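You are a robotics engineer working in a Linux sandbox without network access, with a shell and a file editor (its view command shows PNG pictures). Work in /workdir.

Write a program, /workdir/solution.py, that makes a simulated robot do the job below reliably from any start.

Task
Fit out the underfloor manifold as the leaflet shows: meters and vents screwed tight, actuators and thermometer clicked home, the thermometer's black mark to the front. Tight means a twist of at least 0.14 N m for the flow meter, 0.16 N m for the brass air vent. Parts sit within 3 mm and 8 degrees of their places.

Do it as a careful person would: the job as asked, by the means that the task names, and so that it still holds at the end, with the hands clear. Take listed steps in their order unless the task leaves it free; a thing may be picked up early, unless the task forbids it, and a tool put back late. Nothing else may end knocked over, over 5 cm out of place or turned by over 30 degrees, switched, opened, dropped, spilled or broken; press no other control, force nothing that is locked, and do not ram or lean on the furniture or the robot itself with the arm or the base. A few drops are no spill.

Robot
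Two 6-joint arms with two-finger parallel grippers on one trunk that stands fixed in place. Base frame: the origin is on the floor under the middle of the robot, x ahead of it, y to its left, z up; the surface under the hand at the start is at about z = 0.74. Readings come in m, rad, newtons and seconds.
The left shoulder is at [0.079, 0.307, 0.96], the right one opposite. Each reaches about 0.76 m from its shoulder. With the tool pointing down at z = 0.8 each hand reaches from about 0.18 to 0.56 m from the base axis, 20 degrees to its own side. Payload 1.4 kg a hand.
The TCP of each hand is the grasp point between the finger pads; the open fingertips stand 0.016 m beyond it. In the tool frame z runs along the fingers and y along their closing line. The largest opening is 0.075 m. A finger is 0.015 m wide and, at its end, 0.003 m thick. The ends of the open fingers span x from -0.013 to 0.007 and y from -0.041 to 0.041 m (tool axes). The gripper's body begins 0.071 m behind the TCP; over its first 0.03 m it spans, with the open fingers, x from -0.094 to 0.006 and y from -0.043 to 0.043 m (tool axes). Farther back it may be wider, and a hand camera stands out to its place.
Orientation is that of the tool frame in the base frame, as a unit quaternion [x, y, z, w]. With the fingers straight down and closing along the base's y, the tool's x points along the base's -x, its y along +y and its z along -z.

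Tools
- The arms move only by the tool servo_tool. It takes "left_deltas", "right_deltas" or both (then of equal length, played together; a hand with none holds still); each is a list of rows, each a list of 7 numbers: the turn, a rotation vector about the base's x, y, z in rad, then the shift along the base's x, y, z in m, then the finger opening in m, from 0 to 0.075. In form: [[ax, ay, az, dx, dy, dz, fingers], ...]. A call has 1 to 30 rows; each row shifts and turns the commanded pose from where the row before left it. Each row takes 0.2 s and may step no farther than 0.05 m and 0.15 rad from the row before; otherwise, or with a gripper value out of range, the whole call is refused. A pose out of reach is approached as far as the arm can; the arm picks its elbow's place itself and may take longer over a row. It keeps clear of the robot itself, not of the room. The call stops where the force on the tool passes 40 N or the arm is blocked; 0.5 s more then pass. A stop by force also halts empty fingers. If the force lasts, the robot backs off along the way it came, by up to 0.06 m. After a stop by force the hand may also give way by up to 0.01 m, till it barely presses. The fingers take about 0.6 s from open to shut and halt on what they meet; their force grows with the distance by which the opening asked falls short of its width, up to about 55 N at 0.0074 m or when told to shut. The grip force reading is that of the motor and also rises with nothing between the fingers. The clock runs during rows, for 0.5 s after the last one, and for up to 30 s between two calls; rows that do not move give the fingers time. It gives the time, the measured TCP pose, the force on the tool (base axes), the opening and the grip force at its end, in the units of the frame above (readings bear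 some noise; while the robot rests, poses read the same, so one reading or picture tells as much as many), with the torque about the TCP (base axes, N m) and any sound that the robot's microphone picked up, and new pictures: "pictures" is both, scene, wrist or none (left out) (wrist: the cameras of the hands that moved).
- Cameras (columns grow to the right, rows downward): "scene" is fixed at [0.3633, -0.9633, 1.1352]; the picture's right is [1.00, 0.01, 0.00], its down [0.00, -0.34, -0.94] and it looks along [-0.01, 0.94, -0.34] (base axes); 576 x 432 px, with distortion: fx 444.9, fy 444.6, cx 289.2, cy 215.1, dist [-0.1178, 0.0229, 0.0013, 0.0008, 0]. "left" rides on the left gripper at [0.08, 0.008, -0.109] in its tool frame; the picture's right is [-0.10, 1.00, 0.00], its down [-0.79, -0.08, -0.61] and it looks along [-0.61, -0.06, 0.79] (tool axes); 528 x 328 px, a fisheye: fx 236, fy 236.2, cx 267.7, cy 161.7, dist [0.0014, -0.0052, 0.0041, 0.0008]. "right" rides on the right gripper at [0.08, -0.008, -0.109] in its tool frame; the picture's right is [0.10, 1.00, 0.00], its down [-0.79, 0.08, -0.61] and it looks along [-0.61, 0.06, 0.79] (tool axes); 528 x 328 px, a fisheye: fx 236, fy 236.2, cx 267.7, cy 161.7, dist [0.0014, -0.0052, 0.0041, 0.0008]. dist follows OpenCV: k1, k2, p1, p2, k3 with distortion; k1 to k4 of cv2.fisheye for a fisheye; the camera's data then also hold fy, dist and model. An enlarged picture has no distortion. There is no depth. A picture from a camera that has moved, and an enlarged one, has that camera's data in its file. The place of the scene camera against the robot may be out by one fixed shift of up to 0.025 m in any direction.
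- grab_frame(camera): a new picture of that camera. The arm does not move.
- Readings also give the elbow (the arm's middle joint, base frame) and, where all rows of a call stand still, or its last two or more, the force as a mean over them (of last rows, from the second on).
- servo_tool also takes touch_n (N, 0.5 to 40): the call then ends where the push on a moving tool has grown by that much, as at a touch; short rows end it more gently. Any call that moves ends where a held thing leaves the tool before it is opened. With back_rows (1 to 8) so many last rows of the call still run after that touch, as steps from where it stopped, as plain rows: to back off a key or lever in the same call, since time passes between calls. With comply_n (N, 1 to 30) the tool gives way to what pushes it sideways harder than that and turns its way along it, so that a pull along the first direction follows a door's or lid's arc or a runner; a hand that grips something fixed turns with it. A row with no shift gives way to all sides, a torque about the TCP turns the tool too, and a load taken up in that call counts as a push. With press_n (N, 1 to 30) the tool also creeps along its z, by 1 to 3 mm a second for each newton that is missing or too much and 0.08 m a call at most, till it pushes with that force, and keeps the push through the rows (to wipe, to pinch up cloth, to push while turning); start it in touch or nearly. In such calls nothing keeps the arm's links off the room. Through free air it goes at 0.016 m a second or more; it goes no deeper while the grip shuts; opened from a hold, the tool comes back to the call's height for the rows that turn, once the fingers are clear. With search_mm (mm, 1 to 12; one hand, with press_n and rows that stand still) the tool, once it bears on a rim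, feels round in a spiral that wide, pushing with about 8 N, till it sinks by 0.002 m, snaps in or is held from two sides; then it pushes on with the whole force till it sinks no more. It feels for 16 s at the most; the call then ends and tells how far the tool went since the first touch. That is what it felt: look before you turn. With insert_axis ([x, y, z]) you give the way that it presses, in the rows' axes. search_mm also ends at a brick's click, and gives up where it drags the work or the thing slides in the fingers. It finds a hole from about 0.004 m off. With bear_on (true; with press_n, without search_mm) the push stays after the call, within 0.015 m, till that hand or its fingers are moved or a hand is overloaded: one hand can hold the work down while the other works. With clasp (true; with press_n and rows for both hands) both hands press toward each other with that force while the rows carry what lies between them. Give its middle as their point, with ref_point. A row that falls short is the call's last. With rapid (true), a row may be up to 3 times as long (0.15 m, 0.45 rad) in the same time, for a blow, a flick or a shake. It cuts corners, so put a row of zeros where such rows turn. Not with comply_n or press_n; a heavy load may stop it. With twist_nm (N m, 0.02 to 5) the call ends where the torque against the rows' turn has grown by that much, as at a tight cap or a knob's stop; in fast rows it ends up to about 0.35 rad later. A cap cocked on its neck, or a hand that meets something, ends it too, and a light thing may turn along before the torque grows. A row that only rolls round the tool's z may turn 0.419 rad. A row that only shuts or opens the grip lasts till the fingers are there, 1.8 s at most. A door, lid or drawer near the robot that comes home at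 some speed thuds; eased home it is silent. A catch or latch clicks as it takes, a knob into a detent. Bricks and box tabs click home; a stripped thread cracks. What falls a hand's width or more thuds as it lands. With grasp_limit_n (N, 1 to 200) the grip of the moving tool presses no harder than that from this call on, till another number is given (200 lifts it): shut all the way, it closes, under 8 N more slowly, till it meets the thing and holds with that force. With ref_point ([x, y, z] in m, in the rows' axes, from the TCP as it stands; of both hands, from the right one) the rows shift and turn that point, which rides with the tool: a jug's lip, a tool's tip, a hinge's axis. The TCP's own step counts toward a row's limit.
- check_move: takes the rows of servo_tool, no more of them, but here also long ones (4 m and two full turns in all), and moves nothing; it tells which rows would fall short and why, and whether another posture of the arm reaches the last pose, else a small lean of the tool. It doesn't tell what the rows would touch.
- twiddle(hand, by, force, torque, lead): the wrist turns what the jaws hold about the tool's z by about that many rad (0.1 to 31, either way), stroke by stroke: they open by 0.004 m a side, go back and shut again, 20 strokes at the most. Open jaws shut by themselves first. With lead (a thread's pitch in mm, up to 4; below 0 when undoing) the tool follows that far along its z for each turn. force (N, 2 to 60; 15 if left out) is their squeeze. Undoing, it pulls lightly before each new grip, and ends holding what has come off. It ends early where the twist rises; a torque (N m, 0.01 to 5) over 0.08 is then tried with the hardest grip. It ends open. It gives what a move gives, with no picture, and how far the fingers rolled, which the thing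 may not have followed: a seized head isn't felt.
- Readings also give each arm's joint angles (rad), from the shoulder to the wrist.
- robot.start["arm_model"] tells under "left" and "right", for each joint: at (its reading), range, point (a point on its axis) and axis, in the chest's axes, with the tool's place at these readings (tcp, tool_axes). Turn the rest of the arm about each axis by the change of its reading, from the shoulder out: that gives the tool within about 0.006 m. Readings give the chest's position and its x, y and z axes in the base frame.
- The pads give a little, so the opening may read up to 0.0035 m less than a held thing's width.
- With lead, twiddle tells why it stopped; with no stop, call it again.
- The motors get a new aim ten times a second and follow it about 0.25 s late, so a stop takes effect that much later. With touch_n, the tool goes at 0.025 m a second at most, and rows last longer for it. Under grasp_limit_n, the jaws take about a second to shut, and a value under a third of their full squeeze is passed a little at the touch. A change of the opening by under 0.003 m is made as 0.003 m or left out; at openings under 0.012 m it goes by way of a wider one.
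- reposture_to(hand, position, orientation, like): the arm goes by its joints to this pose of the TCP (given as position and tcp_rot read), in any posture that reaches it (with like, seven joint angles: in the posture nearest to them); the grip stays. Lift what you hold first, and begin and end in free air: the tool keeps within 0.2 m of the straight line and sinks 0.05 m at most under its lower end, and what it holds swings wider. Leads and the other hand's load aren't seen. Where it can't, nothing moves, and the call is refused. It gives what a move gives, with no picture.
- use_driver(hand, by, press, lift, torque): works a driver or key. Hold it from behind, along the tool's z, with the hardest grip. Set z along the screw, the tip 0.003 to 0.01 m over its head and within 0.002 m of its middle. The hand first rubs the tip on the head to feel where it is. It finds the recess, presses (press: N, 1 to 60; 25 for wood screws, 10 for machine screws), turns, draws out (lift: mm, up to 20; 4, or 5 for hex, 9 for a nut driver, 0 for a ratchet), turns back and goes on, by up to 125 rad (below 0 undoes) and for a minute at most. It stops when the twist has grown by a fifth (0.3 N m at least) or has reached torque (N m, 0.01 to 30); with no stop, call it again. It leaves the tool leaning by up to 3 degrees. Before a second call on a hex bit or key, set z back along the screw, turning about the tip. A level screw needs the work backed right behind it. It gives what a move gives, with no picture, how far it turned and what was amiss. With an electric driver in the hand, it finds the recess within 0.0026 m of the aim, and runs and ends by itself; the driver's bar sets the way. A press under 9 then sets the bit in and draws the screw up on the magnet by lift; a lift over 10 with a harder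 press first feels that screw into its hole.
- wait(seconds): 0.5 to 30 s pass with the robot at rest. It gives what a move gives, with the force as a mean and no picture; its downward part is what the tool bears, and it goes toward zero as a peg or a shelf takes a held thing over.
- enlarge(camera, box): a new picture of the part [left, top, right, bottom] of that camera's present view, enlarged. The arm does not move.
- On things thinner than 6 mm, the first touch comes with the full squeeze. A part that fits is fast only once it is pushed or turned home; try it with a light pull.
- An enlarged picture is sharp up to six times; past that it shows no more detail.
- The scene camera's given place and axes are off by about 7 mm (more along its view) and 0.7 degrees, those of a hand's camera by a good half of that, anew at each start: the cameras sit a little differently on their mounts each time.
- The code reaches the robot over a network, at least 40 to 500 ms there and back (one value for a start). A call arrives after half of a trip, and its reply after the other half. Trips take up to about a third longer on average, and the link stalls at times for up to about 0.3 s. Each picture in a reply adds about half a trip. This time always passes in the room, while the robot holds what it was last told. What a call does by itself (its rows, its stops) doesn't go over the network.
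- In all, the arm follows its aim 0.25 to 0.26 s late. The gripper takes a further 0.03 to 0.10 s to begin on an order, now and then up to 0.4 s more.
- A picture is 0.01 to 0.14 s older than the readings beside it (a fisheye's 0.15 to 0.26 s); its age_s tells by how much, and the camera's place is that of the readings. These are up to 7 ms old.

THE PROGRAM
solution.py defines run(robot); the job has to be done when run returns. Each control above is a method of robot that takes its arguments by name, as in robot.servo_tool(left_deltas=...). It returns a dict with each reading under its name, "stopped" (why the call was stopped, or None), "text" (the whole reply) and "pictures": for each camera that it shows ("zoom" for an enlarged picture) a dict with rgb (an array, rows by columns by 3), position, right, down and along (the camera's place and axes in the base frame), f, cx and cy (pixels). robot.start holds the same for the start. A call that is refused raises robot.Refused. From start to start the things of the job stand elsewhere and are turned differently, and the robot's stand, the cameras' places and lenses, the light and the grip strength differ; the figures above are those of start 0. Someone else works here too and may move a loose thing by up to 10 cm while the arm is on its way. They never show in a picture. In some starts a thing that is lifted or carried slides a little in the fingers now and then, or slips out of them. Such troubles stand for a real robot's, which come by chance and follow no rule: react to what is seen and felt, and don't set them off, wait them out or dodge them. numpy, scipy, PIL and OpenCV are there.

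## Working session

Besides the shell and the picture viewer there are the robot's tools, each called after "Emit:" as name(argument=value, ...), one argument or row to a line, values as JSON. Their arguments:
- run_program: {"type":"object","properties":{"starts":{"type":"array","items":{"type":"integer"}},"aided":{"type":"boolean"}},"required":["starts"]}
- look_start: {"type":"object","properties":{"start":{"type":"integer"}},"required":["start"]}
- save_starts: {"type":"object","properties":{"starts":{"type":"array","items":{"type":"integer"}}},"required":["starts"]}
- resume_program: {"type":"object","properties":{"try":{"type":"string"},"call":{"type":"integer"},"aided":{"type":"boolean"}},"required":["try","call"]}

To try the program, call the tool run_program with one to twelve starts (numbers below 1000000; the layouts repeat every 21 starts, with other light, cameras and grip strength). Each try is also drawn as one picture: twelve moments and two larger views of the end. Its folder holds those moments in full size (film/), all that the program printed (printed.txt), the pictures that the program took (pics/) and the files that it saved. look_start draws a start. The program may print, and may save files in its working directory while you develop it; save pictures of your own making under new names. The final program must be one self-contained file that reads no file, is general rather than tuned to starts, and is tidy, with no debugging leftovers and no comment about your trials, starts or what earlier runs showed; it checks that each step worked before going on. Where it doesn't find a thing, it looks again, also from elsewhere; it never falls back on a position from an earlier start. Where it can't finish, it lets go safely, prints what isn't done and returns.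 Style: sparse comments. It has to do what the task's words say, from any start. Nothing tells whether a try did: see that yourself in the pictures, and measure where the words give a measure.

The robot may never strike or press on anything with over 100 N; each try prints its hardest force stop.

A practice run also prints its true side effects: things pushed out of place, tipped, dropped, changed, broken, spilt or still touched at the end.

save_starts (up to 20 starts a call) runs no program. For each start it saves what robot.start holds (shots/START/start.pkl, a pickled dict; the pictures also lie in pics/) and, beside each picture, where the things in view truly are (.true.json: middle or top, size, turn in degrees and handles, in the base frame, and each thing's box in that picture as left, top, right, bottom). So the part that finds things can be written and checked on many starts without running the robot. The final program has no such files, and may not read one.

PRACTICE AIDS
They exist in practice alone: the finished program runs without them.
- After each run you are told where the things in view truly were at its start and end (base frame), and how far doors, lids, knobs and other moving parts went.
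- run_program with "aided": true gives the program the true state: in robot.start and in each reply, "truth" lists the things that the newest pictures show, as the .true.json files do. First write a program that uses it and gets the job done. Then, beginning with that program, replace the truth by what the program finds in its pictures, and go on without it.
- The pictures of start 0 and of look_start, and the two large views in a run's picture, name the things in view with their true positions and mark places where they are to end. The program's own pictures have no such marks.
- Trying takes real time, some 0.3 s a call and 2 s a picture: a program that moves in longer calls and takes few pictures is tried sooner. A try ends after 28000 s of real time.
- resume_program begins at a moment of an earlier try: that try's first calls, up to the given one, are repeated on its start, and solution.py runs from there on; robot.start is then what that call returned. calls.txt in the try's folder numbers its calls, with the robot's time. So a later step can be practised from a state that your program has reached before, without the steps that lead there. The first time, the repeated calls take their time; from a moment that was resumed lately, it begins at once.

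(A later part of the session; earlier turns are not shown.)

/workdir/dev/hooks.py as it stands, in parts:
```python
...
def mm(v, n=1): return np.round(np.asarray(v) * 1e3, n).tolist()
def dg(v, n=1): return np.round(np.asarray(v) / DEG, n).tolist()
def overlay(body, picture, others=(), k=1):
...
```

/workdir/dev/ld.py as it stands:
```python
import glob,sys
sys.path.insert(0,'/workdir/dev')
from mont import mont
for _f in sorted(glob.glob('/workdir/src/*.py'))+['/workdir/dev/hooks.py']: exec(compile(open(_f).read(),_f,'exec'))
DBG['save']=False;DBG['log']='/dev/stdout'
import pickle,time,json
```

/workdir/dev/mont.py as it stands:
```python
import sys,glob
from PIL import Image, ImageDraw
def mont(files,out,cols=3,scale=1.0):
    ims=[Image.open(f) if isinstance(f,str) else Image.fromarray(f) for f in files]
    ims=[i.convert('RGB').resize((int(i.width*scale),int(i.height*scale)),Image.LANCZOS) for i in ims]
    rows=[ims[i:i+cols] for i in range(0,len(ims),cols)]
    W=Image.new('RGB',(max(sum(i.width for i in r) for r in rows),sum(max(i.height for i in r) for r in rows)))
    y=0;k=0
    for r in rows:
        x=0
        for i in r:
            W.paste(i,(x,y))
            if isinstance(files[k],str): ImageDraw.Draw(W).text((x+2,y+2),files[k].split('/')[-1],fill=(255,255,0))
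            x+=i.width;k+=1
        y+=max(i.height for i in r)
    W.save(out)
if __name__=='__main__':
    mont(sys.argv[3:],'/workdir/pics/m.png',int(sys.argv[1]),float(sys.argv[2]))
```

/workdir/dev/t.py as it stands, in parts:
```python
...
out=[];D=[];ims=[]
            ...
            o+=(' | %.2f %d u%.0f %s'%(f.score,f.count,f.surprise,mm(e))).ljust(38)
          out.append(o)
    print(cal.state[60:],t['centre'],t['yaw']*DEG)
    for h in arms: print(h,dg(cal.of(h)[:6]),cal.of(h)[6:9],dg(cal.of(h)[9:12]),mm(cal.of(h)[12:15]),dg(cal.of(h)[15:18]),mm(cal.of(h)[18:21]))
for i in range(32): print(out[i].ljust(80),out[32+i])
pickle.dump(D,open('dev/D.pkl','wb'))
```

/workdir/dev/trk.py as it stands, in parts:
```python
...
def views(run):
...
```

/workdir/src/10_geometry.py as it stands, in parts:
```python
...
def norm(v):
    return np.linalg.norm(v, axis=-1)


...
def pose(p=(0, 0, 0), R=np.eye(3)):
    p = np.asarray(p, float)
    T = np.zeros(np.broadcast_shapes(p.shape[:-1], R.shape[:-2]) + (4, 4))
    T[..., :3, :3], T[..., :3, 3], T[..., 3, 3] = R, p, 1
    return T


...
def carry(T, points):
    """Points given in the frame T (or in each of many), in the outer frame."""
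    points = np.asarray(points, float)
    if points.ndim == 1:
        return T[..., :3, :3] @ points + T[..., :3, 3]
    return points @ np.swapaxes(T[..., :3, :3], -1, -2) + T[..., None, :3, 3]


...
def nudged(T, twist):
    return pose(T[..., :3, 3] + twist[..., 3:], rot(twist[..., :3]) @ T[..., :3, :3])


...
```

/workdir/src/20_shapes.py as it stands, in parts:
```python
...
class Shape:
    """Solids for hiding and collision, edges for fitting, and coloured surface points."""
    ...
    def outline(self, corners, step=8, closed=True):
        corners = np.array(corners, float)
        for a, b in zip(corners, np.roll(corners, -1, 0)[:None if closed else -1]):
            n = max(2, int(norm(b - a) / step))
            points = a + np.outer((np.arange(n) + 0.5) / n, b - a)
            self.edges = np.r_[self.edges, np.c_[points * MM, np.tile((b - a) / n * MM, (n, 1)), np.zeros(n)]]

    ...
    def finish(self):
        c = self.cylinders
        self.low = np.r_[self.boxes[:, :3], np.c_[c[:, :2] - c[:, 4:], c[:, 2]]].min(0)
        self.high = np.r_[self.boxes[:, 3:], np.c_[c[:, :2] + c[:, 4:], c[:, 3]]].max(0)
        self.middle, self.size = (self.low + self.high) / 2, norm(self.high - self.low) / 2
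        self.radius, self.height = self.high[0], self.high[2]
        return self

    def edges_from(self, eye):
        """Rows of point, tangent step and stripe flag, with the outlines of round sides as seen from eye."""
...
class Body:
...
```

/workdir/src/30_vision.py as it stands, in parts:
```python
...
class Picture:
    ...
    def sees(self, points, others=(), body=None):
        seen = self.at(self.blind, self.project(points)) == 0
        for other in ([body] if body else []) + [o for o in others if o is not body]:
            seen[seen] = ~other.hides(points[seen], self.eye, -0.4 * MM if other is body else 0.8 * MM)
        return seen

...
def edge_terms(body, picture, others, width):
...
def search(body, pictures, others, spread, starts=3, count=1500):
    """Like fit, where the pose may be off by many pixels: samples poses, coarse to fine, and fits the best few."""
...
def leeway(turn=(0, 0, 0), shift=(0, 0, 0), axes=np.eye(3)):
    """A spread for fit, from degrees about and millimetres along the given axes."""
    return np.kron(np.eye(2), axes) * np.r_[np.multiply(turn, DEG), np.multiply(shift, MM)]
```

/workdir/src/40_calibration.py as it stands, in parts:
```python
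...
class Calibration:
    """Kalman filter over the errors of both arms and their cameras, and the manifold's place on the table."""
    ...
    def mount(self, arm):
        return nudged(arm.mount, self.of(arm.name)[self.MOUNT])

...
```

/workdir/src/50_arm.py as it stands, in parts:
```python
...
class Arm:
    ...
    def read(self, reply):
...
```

View /workdir/pics/m.png

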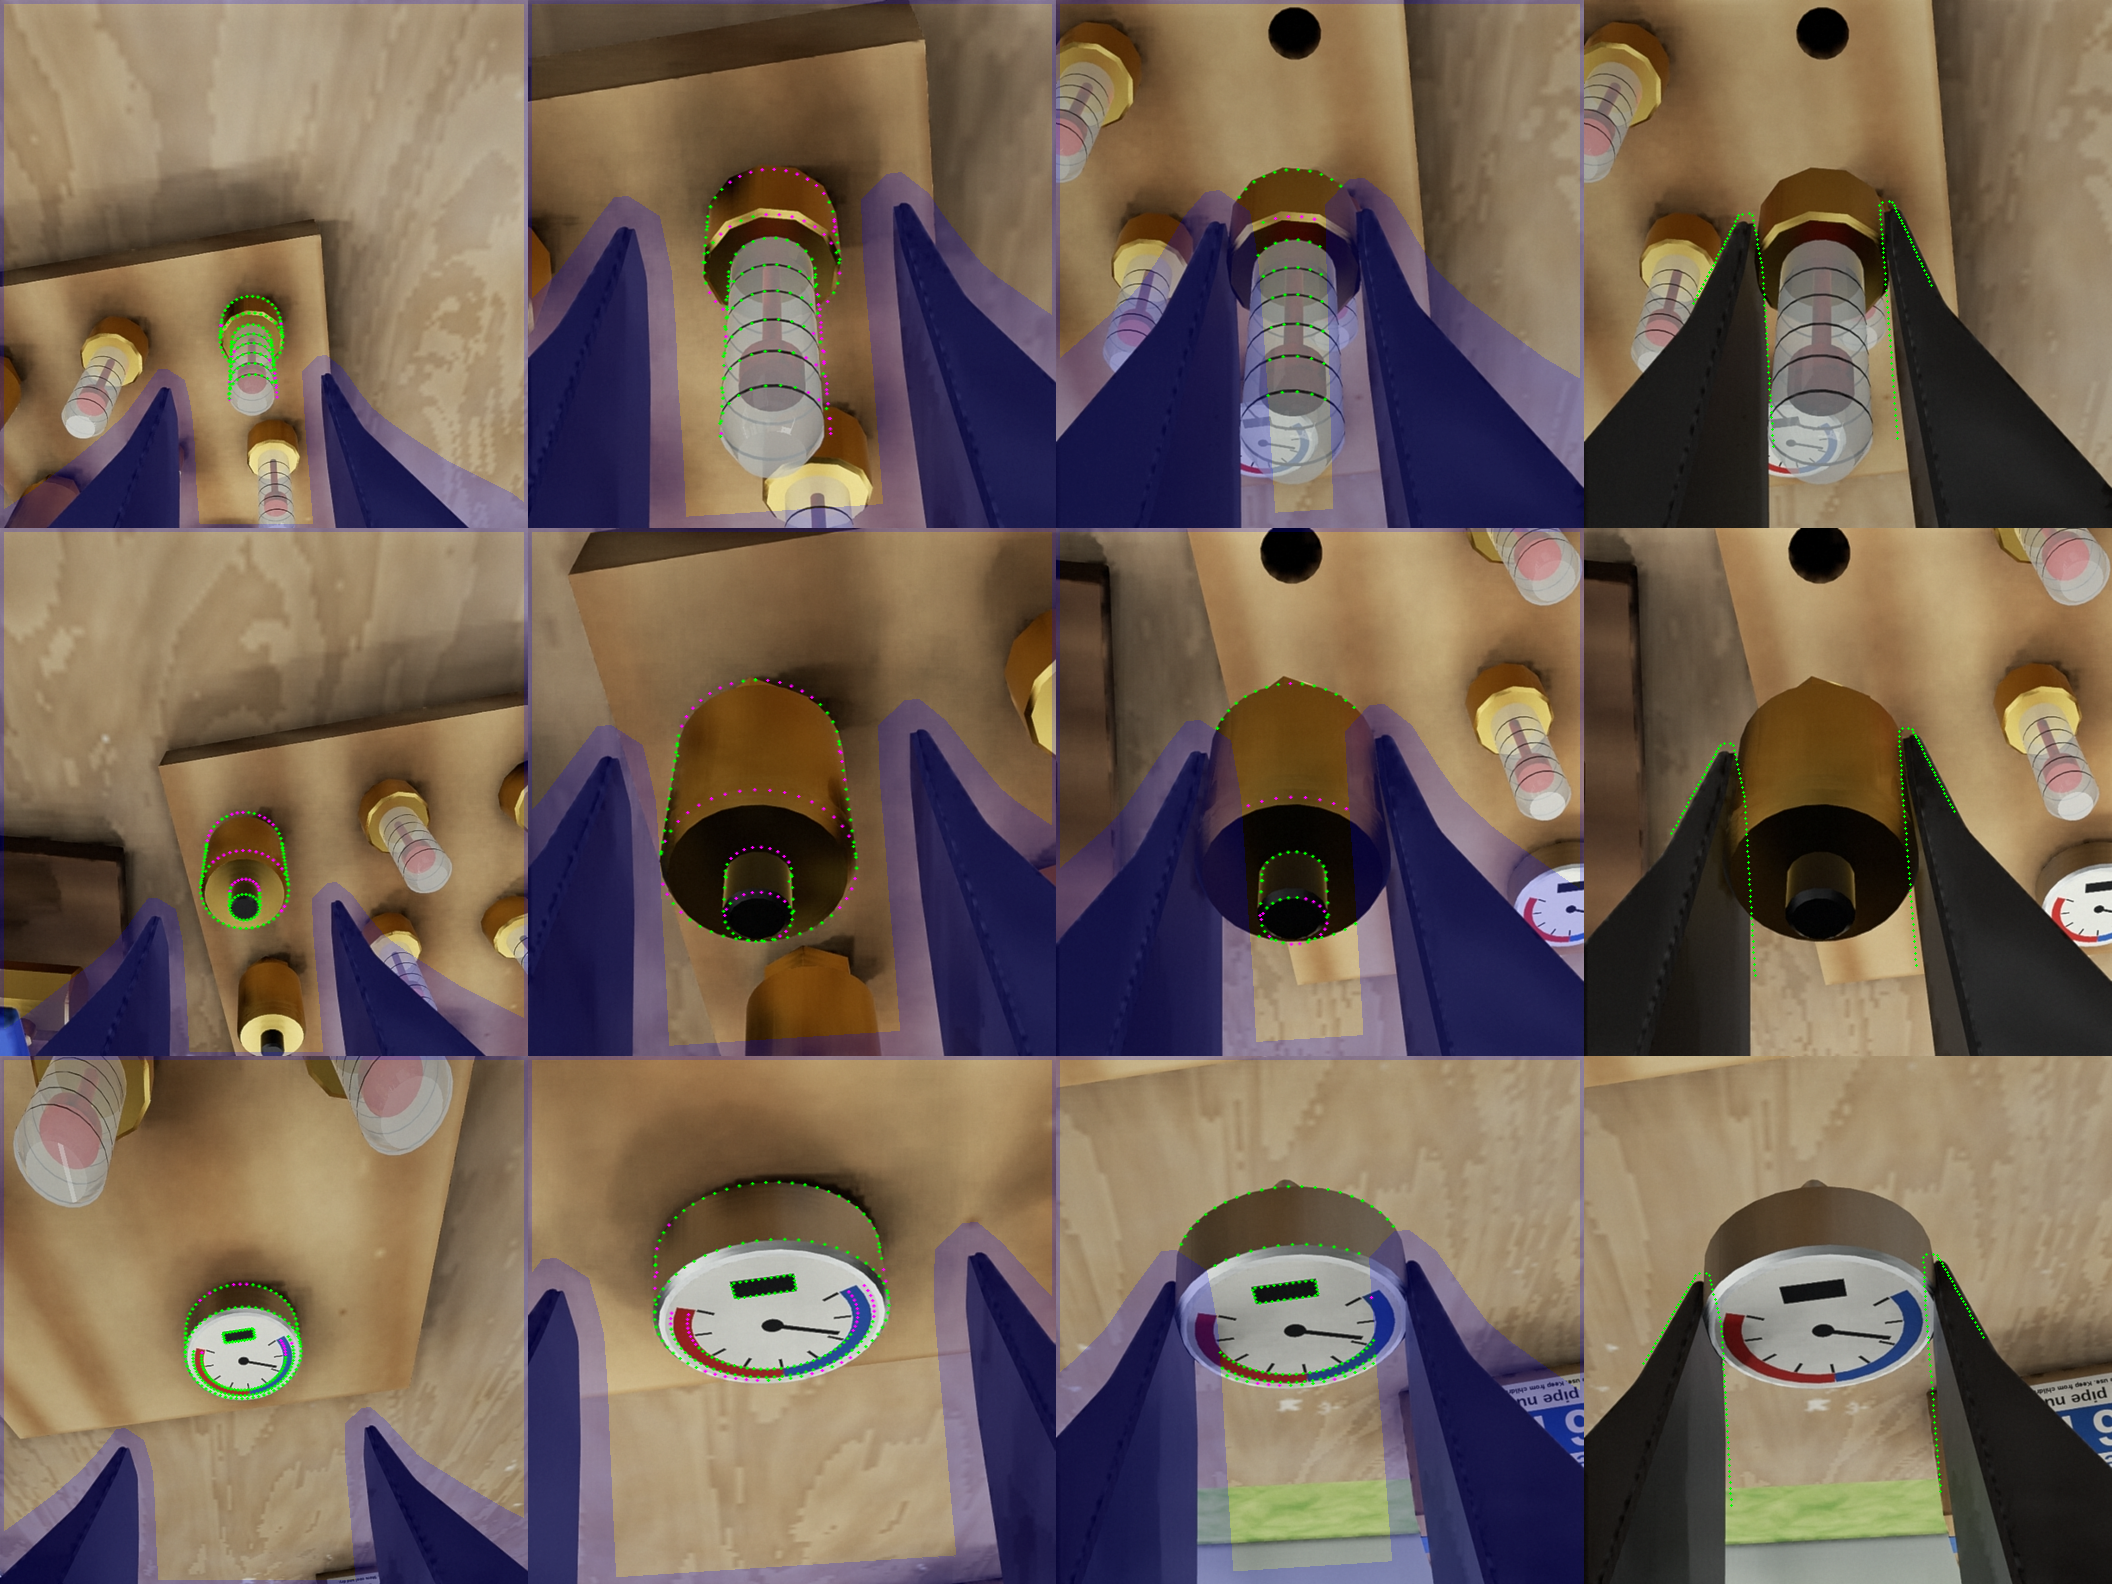

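```bash
cd /workdir && cat > dev/t2.py <<'EOF'
exec(open('dev/ld.py').read())
L=pickle.load(open(f'runs/006_start8/log.pkl','rb'))
ims=[r['pictures']['zoom']['rgb'] for tag,k,r in L if tag=='grip']
mont(ims,'pics/m.png',3,1.1)
L=pickle.load(open(f'runs/004_start0/log.pkl','rb'))
print([(tag,k if k and 'box' in k else '',r['left_finger_gap']) for tag,k,r in L])
EOF
python dev/t2.py
```

```text
[('start', '', 0.0752), ('servo_tool', '', 0.0752), ('servo_tool', '', 0.0752), ('servo_tool', '', 0.0752), ('servo_tool', '', 0.0752), ('servo_tool', '', 0.0752), ('servo_tool', '', 0.0752), ('servo_tool', '', 0.0752), ('servo_tool', '', 0.0752), ('servo_tool', '', 0.0752), ('servo_tool', '', 0.0752), ('servo_tool', '', 0.0752), ('servo_tool', '', 0.0752), ('servo_tool', '', 0.0752), ('servo_tool', '', 0.0752), ('servo_tool', '', 0.0752), ('servo_tool', '', 0.0752), ('servo_tool', '', 0.0752), ('servo_tool', '', 0.0752), ('servo_tool', '', 0.0752), ('servo_tool', '', 0.0752), ('servo_tool', '', 0.0752), ('servo_tool', '', 0.0752), ('servo_tool', '', 0.0752), ('servo_tool', '', 0.0752), ('servo_tool', '', 0.0752), ('servo_tool', '', 0.0752), ('servo_tool', '', 0.0752), ('servo_tool', '', 0.0752), ('servo_tool', '', 0.0752), ('servo_tool', '', 0.0752), ('servo_tool', '', 0.0752), ('servo_tool', '', 0.0752), ('servo_tool', '', 0.0752), ('servo_tool', '', 0.0752), ('servo_tool', '', 0.0752), ('servo_tool', '', 0.0752), ('enlarge', {'camera': 'left', 'box': [0, 0, 528, 328]}, 0.0752), ('enlarge', {'camera': 'left', 'box': [132, 82, 396, 246]}, 0.0752), ('enlarge', {'camera': 'left', 'box': [180, 60, 356, 170]}, 0.0752), ('servo_tool', '', 0.04), ('enlarge', {'camera': 'left', 'box': [180, 60, 356, 170]}, 0.04), ('servo_tool', '', 0.02), ('enlarge', {'camera': 'left', 'box': [180, 60, 356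, 170]}, 0.02), ('servo_tool', '', 0.0), ('enlarge', {'camera': 'left', 'box': [180, 60, 356, 170]}, 0.0), ('servo_tool', '', 0.0752), ('servo_tool', '', 0.0752), ('servo_tool', '', 0.0752), ('servo_tool', '', 0.0752), ('servo_tool', '', 0.0752), ('servo_tool', '', 0.0752)]
```

View /workdir/pics/m.png

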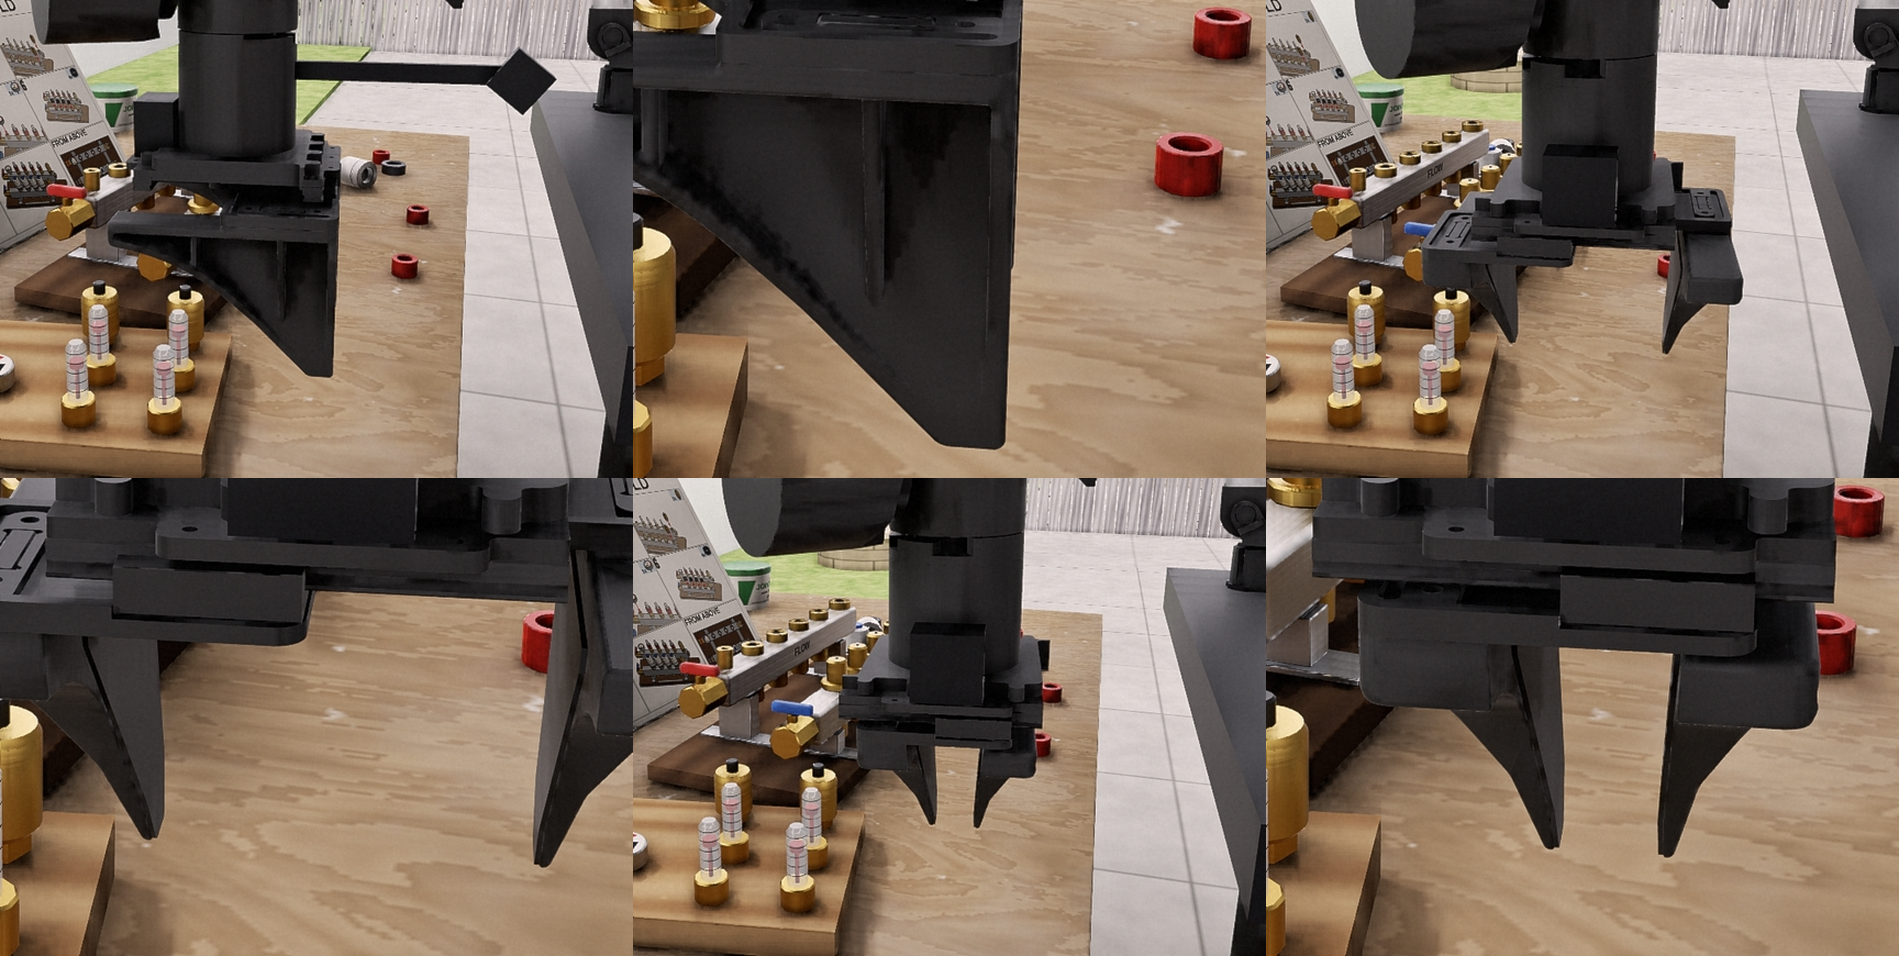

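```bash
cd /workdir && cat > dev/bun.py <<'EOF'
def bundle(build,x0,sig,views,iters=(3,2.5,2,1.5,1.2,1,.8,.8,.8),groups=None):
    """views: [picture,pose,spread,arg]; groups share one twist."""
    x0=np.array(x0,float);x=x0.copy();n=len(x);groups=groups or list(range(len(views)));G=max(groups)+1
    tw=np.zeros((G,6))
    for width in iters:
        H=np.zeros((n+6*G,)*2);g=np.zeros(n+6*G);H[:n,:n]=np.diag(1/np.array(sig,float)**2);g[:n]=-H[:n,:n]@(x-x0);done=set();sc=[]
        for (p,T0,S,arg),k in zip(views,groups):
            T=nudged(T0,tw[k]);sh=build(x,arg);b=Body(sh,T);eye=carry(inv(T),p.eye);rows=sh.edges_from(eye);seen=p.sees(carry(T,rows[:,:3]),[],b)
            sl=np.r_[:n,n+6*k:n+6*k+6]
            if k not in done:
                done.add(k);P=np.linalg.inv(S@S.T+1e-10*np.eye(6));H[np.ix_(sl[n:],sl[n:])]+=P;g[sl[n:]]-=P@tw[k]
            J,pl,st,shr=edge_terms(b,p,[],width*p.soft)
            w=st*np.exp(-.5*pl**2);j=w.argmax(1);e=np.arange(len(j));w=w[e,j]*shr;r=pl[e,j];sc.append(w.sum()/shr.sum())
            Jx=np.stack([(((build(x+.01*np.eye(n)[i],arg).edges_from(eye)-rows)[seen,:3]/.01)@T[:3,:3].T*J[:,3:]).sum(1) for i in range(n)],1)
            A=np.c_[Jx,J];H[np.ix_(sl,sl)]+=.5*(A.T*w)@A;g[sl]+=.5*(A.T*w)@r
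        d=np.linalg.solve(H,g);x+=d[:n];tw+=d[n:].reshape(-1,6)
    print('x',x.round(2).tolist(),'\nsd',np.sqrt(np.diag(np.linalg.inv(H)))[:n].round(2).tolist(),'\nscores',np.round(sc,2).tolist())
    return x,tw,[overlay(Body(build(x,arg),nudged(T0,tw[k])),p) for (p,T0,S,arg),k in zip(views,groups)]
EOF
python - <<'EOF'
s=open('/workdir/dev/t.py').read()
s=s.replace("          out.append(o)","          out.append(o);F.append((run,h,p,a.gap))").replace("out=[];","F=[];M={};out=[];")
s=s.replace("    print(cal.state[60:]","    for h in arms: M[run,h]=cal.mount(arms[h])\n    print(cal.state[60:]")
s+="pickle.dump(([(r,h,dict(rgb=p.rgb,f=p.f[0],cx=p.centre[0],cy=p.centre[1]),g) for r,h,p,g in F],M),open('dev/F.pkl','wb'))\n"
open('/workdir/dev/t.py','w').write(s)
EOF
python dev/t.py >/dev/null
cat > dev/t2.py <<'EOF'
exec(open('dev/ld.py').read());exec(open('dev/bun.py').read())
F,M=pickle.load(open('dev/F.pkl','rb'));D=pickle.load(open('dev/D.pkl','rb'))
keys=list(M);views=[];groups=[];S=leeway((.15,)*3,(1.2,)*3)
for r,h,d,g in F[::3]:
    views.append((Picture(d,M[r,h]),np.eye(4),S,g));groups.append(keys.index((r,h)))
for p,tool,g in D:
    views.append((Picture(dict(rgb=p.rgb,f=p.f[0],cx=p.centre[0],cy=p.centre[1]),M[keys[0]]),np.eye(4),S,g));groups.append(0)
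L=pickle.load(open(f'runs/004_start0/log.pkl','rb'))
class R: start=L[0][2]
a=Arm(R,'left',Calibration())
for tag,k,r in L:
    if tag=='enlarge' and k['box'][0]==180: views.append((Picture(r['pictures']['zoom'],a.mount),np.eye(4),leeway((.3,)*3,(3.5,)*3),r['left_finger_gap']));groups.append(4)
def build(x,gap):
    s=Shape('f');y=gap/MM/2
    for side in (1,-1):
        for c in ([(6,y+x[0],-34),(6,y+x[1],-24),(6,y+x[2],-15),(6,y+x[3],-6),(6,y+x[4],14.5)],[(x[5],y+x[6],16),(x[5],y+x[6]+1,16)],[(-7,y+x[7],15),(-18,y+x[8],5),(-30,y+x[9],-6),(-42,y+x[10],-17.5)]):
            c=np.array(c)*(1,side,1)
            for A,B in zip(c,c[1:]):
                n=4 if len(c)==2 else 12;s.outline([A,B],norm(B-A)/(n+.5),closed=False)
    s.box(0,1,0,1,300,301);return s.finish()
p,T,S,g=views[-3];f=search(Body(build([22,16,9.5,7,2.6,4,.8,.8,0,0,0],g),T),[p],[],S);print(f.score,mm(f.pose[:3,3]))
views[-4:]=[(p,f.pose,S,g) for p,T,S,g in views[-4:]]
x,tw,ims=bundle(build,[22,16,9.5,7,2.6,4,.8,.8,0,0,0],[3]*5+[1,.2]+[2]*4,views,(6,5,4,3,3,2.5,2,1.5,1.2,1,.8,.8,.8),groups=groups)
print(dg(tw[:,:3]),mm(tw[:,3:]))
mont([ims[i] for i in(0,8,14,20,26,-3,-2,-1)],'pics/m.png',4,1)
EOF
python dev/t2.py
```

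```text
Still running in the background as job /tmp/bash_jobs.1000/f4fde8d0d590 (pid 1995).
```

View /workdir/pics/m.png

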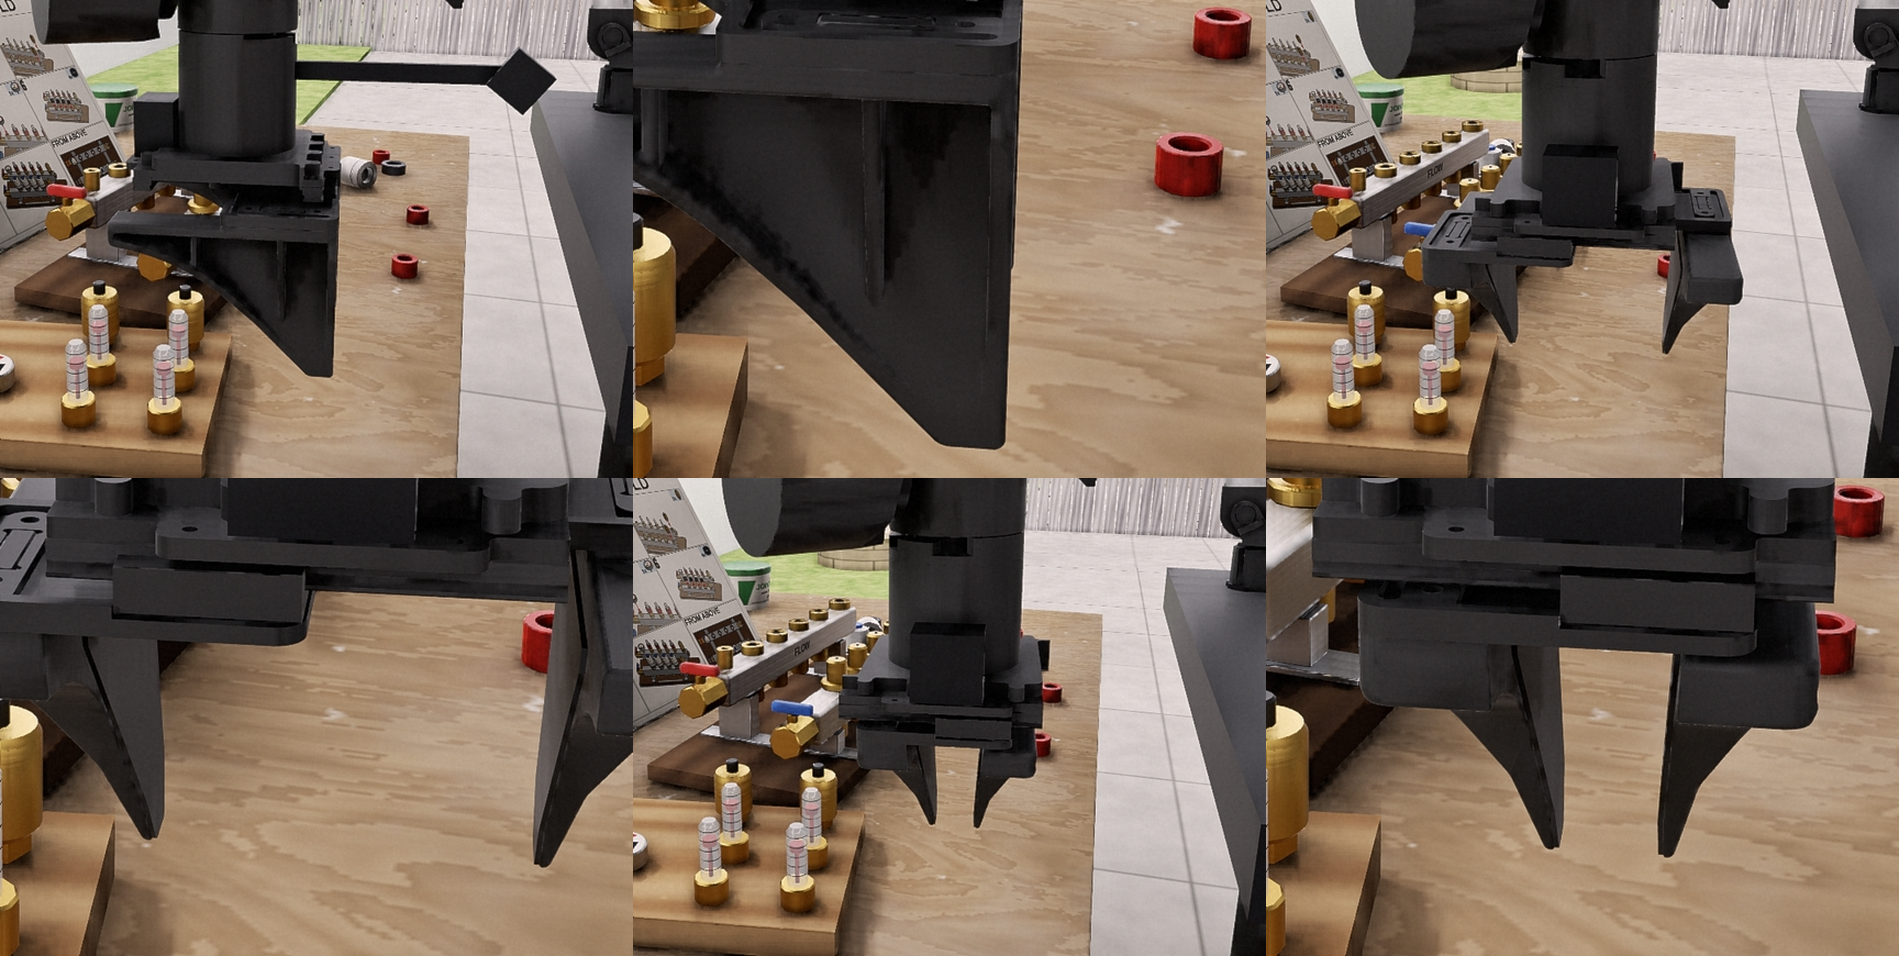

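```bash
kill -- -$(cat /tmp/bash_jobs.1000/f4fde8d0d590/pid); sleep 2; cat /tmp/bash_jobs.1000/f4fde8d0d590/std*; free -m; ls -la /workdir/dev
```

```text
               total        used        free      shared  buff/cache   available
Mem:            3984         312        3775          13          42        3672
Swap:              0           0           0
total 344936
drwxr-xr-x 2 agent agent      4096 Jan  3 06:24 .
drwxr-xr-x 8 agent agent      4096 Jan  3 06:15 ..
-rw-r--r-- 1 agent agent 121282657 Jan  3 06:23 D.pkl
-rw-r--r-- 1 agent agent 231861100 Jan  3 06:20 bad.pkl
-rw-r--r-- 1 agent agent      4646 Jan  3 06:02 base0.py
-rw-r--r-- 1 agent agent      1508 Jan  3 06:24 bun.py
-rw-r--r-- 1 agent agent      3114 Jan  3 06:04 e1.py
-rw-r--r-- 1 agent agent      2906 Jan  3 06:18 hooks.py
-rw-r--r-- 1 agent agent      1323 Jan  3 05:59 kin0.py
-rw-r--r-- 1 agent agent       256 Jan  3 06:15 ld.py
-rw-r--r-- 1 agent agent       837 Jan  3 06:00 mont.py
-rw-r--r-- 1 agent agent      1654 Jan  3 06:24 t.py
-rw-r--r-- 1 agent agent       316 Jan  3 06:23 t2.py
-rw-r--r-- 1 agent agent       221 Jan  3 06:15 tail.py
-rw-r--r-- 1 agent agent      7512 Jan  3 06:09 trk.py
```

```bash
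cd /workdir && rm dev/bad.pkl && python - <<'EOF'
s=open('/workdir/dev/t.py').read()
s=s.replace("F.append((run,h,p,a.gap))","F.append((run,h,d,a.gap))").replace("[(r,h,dict(rgb=p.rgb,f=p.f[0],cx=p.centre[0],cy=p.centre[1]),g) for r,h,p,g in F]","F")
open('/workdir/dev/t.py','w').write(s)
s=open('/workdir/dev/ld.py').read()
open('/workdir/dev/ld.py','w').write("import resource;resource.setrlimit(resource.RLIMIT_DATA,(2500<<20,2500<<20))\n"+s)
EOF
timeout 200 python dev/t.py >/dev/null
cat > dev/t2.py <<'EOF'
exec(open('dev/ld.py').read());exec(open('dev/bun.py').read())
F,M=pickle.load(open('dev/F.pkl','rb'));D=pickle.load(open('dev/D.pkl','rb'))
keys=list(M);views=[];groups=[];S=leeway((.15,)*3,(1.2,)*3)
for r,h,d,g in F[::3]:
    views.append((Picture(d,M[r,h]),np.eye(4),S,g));groups.append(keys.index((r,h)))
for p,tool,g in D:
    views.append((Picture(dict(rgb=p.rgb,f=p.f[0],cx=p.centre[0],cy=p.centre[1]),M[keys[0]]),np.eye(4),S,g));groups.append(0)
L=pickle.load(open(f'runs/004_start0/log.pkl','rb'))
class R: start=L[0][2]
a=Arm(R,'left',Calibration())
for tag,k,r in L:
    if tag=='enlarge' and k['box'][0]==180: views.append((Picture(r['pictures']['zoom'],a.mount),np.eye(4),leeway((.3,)*3,(3.5,)*3),r['left_finger_gap']));groups.append(4)
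def build(x,gap):
    s=Shape('f');y=gap/MM/2
    for side in (1,-1):
        for c in ([(6,y+x[0],-34),(6,y+x[1],-24),(6,y+x[2],-15),(6,y+x[3],-6),(6,y+x[4],14.5)],[(x[5],y+x[6],16),(x[5],y+x[6]+1,16)],[(-7,y+x[7],15),(-18,y+x[8],5),(-30,y+x[9],-6),(-42,y+x[10],-17.5)]):
            c=np.array(c)*(1,side,1)
            for A,B in zip(c,c[1:]):
                n=4 if len(c)==2 else 12;s.outline([A,B],norm(B-A)/(n+.5),closed=False)
    s.box(0,1,0,1,300,301);return s.finish()
p,T,S,g=views[-3];f=search(Body(build([22,16,9.5,7,2.6,4,.8,.8,0,0,0],g),T),[p],[],S);print(f.score,mm(f.pose[:3,3]))
views[-4:]=[(p,f.pose,S,g) for p,T,S,g in views[-4:]]
x,tw,ims=bundle(build,[22,16,9.5,7,2.6,4,.8,.8,0,0,0],[3]*5+[1,.2]+[2]*4,views,(6,5,4,3,3,2.5,2,1.5,1.2,1,.8,.8,.8),groups=groups)
print(dg(tw[:,:3]),mm(tw[:,3:]))
mont([ims[i] for i in(0,8,14,20,26,-3,-2,-1)],'pics/m.png',4,1)
EOF
timeout 300 python dev/t2.py
```

```text
0.2947287842683799 [4.5, 1.5, 0.2]
x [23.75, 14.55, 10.72, 7.29, 3.78, 8.25, 0.8, -0.33, 0.04, 1.06, 2.2] 
sd [0.29, 0.1, 0.08, 0.06, 0.06, 0.11, 0.2, 0.04, 0.03, 0.03, 0.05] 
scores [0.84, 0.79, 0.83, 0.83, 0.79, 0.68, 0.73, 0.77, 0.78, 0.75, 0.82, 0.85, 0.84, 0.86, 0.85, 0.83, 0.78, 0.8, 0.87, 0.78, 0.77, 0.81, 0.74, 0.71, 0.79, 0.68, 0.67, 0.71, 0.72, 0.78, 0.53, 0.57, 0.77, 0.79, 0.83, 0.8, 0.75, 0.76, 0.64, 0.55, 0.19]
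[[-0.1, -0.0, 0.1], [-0.0, -0.0, -0.1], [-0.2, -0.1, 0.2], [0.0, -0.0, -0.1], [-0.1, -0.1, -0.3]] [[0.2, 0.5, -6.6], [-0.4, 1.5, -8.2], [0.1, 0.4, -3.6], [-0.5, 0.6, -6.5], [3.3, 0.6, -13.0]]
```

View /workdir/pics/m.png

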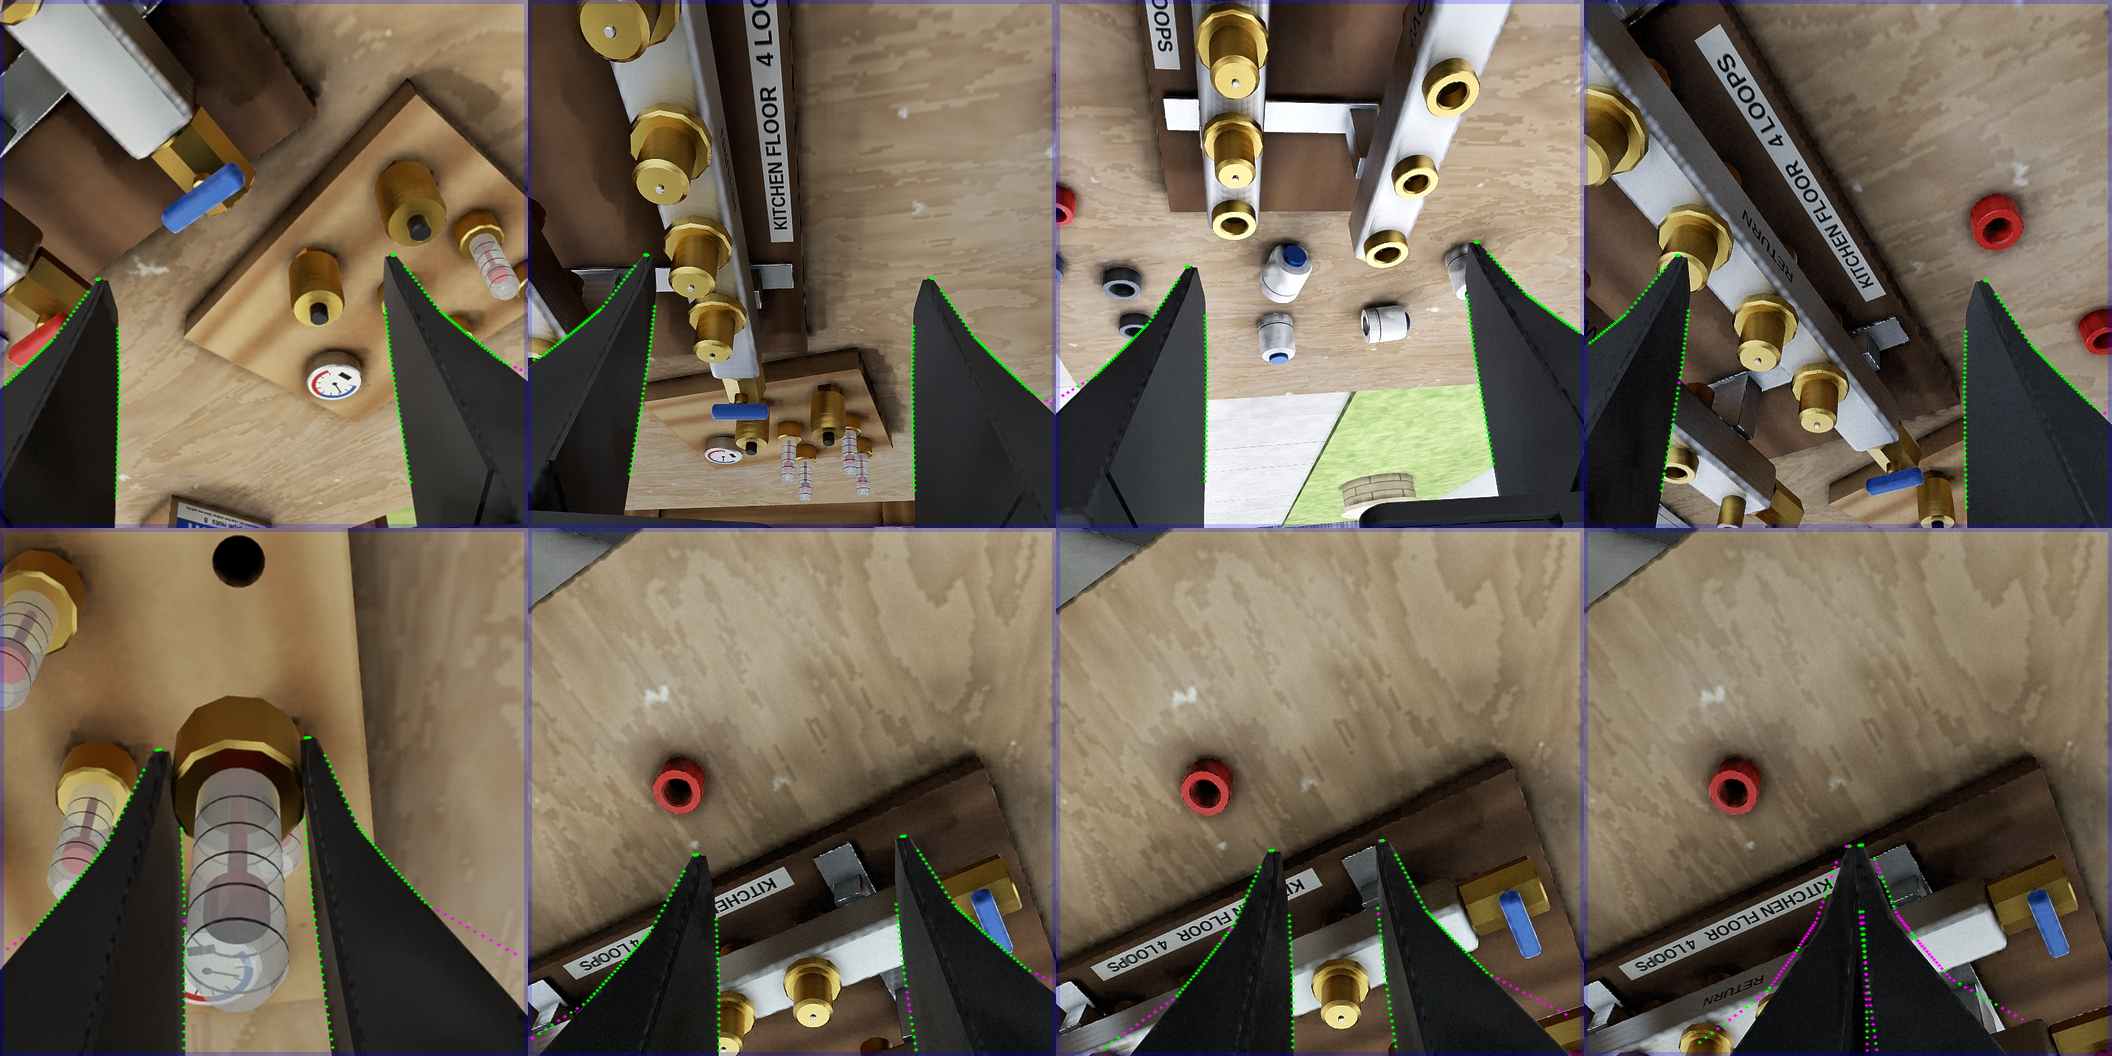

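```bash
cd /workdir && python - <<'EOF'
s=open('/workdir/dev/t2.py').read()
s=s[:s.index('def build')]+'''
def build(x,gap):
    s=Shape('f');y=gap/MM/2*(1+x[11]/100)
    for side in (1,-1):
        for c in ([(6,y+x[0],-34),(6,y+x[1],-24),(6,y+x[2],-15),(6,y+x[3],-9),(6,y+x[4],14.5)],[(x[5],y+x[6],16),(x[5],y+x[6]+1,16)],[(-7,y+x[7],15),(-18,y+x[8],5),(-30,y+x[9],-6),(-42,y+x[10],-17.5)]):
            c=np.array(c)*(1,side,1)
            for A,B in zip(c,c[1:]):
                n=4 if len(c)==2 else 12;s.outline([A,B],norm(B-A)/(n+.5),closed=False)
    s.box(0,1,0,1,300,301);return s.finish()
x0=[19,13.5,9.5,7,2.6,4,.5,0,0,0,0,3]
p,T,S,g=views[-3];f=search(Body(build(x0,g),T),[p],[],S);print(f.score,mm(f.pose[:3,3]))
views[-4:]=[(p,f.pose,S,g) for p,T,S,g in views[-4:]]
k=[i for i,v in enumerate(views) if v[3] not in(.0224,.0291,.0377,0)]
x,tw,ims=bundle(build,x0,[3]*5+[3,.2]+[2]*4+[5],[views[i] for i in k],(6,5,4,3,3,2.5,2,1.5,1.2,1,.8,.8,.8),groups=[groups[i] for i in k])
print(dg(tw[:,:3]),mm(tw[:,3:]))
ims=[overlay(Body(build(x,g),nudged(T,tw[k])),p) for (p,T,S,g),k in zip(views,groups)]
mont([ims[i] for i in(0,24,26,31,36,-3,-2,-1)],'pics/m.png',4,1)
'''
open('/workdir/dev/t2.py','w').write(s)
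EOF
timeout 300 python dev/t2.py
```

```text
0.4619142608931875 [6.3, 2.2, -7.6]
x [18.0, 13.85, 10.08, 7.7, 3.57, 7.53, 0.5, -0.27, 0.05, 1.1, 2.2, 3.14] 
sd [0.16, 0.14, 0.15, 0.11, 0.1, 0.17, 0.2, 0.06, 0.05, 0.05, 0.07, 0.43] 
scores [0.87, 0.81, 0.86, 0.85, 0.83, 0.7, 0.75, 0.8, 0.81, 0.78, 0.85, 0.89, 0.86, 0.89, 0.89, 0.88, 0.8, 0.82, 0.89, 0.8, 0.79, 0.83, 0.87, 0.84, 0.79, 0.81, 0.81, 0.77, 0.85, 0.88, 0.84, 0.78, 0.7, 0.67]
[[0.0, -0.1, 0.1], [-0.1, -0.0, -0.1], [-0.2, -0.1, 0.3], [-0.0, 0.0, -0.1], [-0.0, -0.0, -0.0]] [[-2.0, 0.2, -1.7], [-2.6, 1.8, -3.3], [-2.0, 0.3, 1.3], [-2.6, 0.7, -1.8], [-0.4, -0.0, -0.6]]
```

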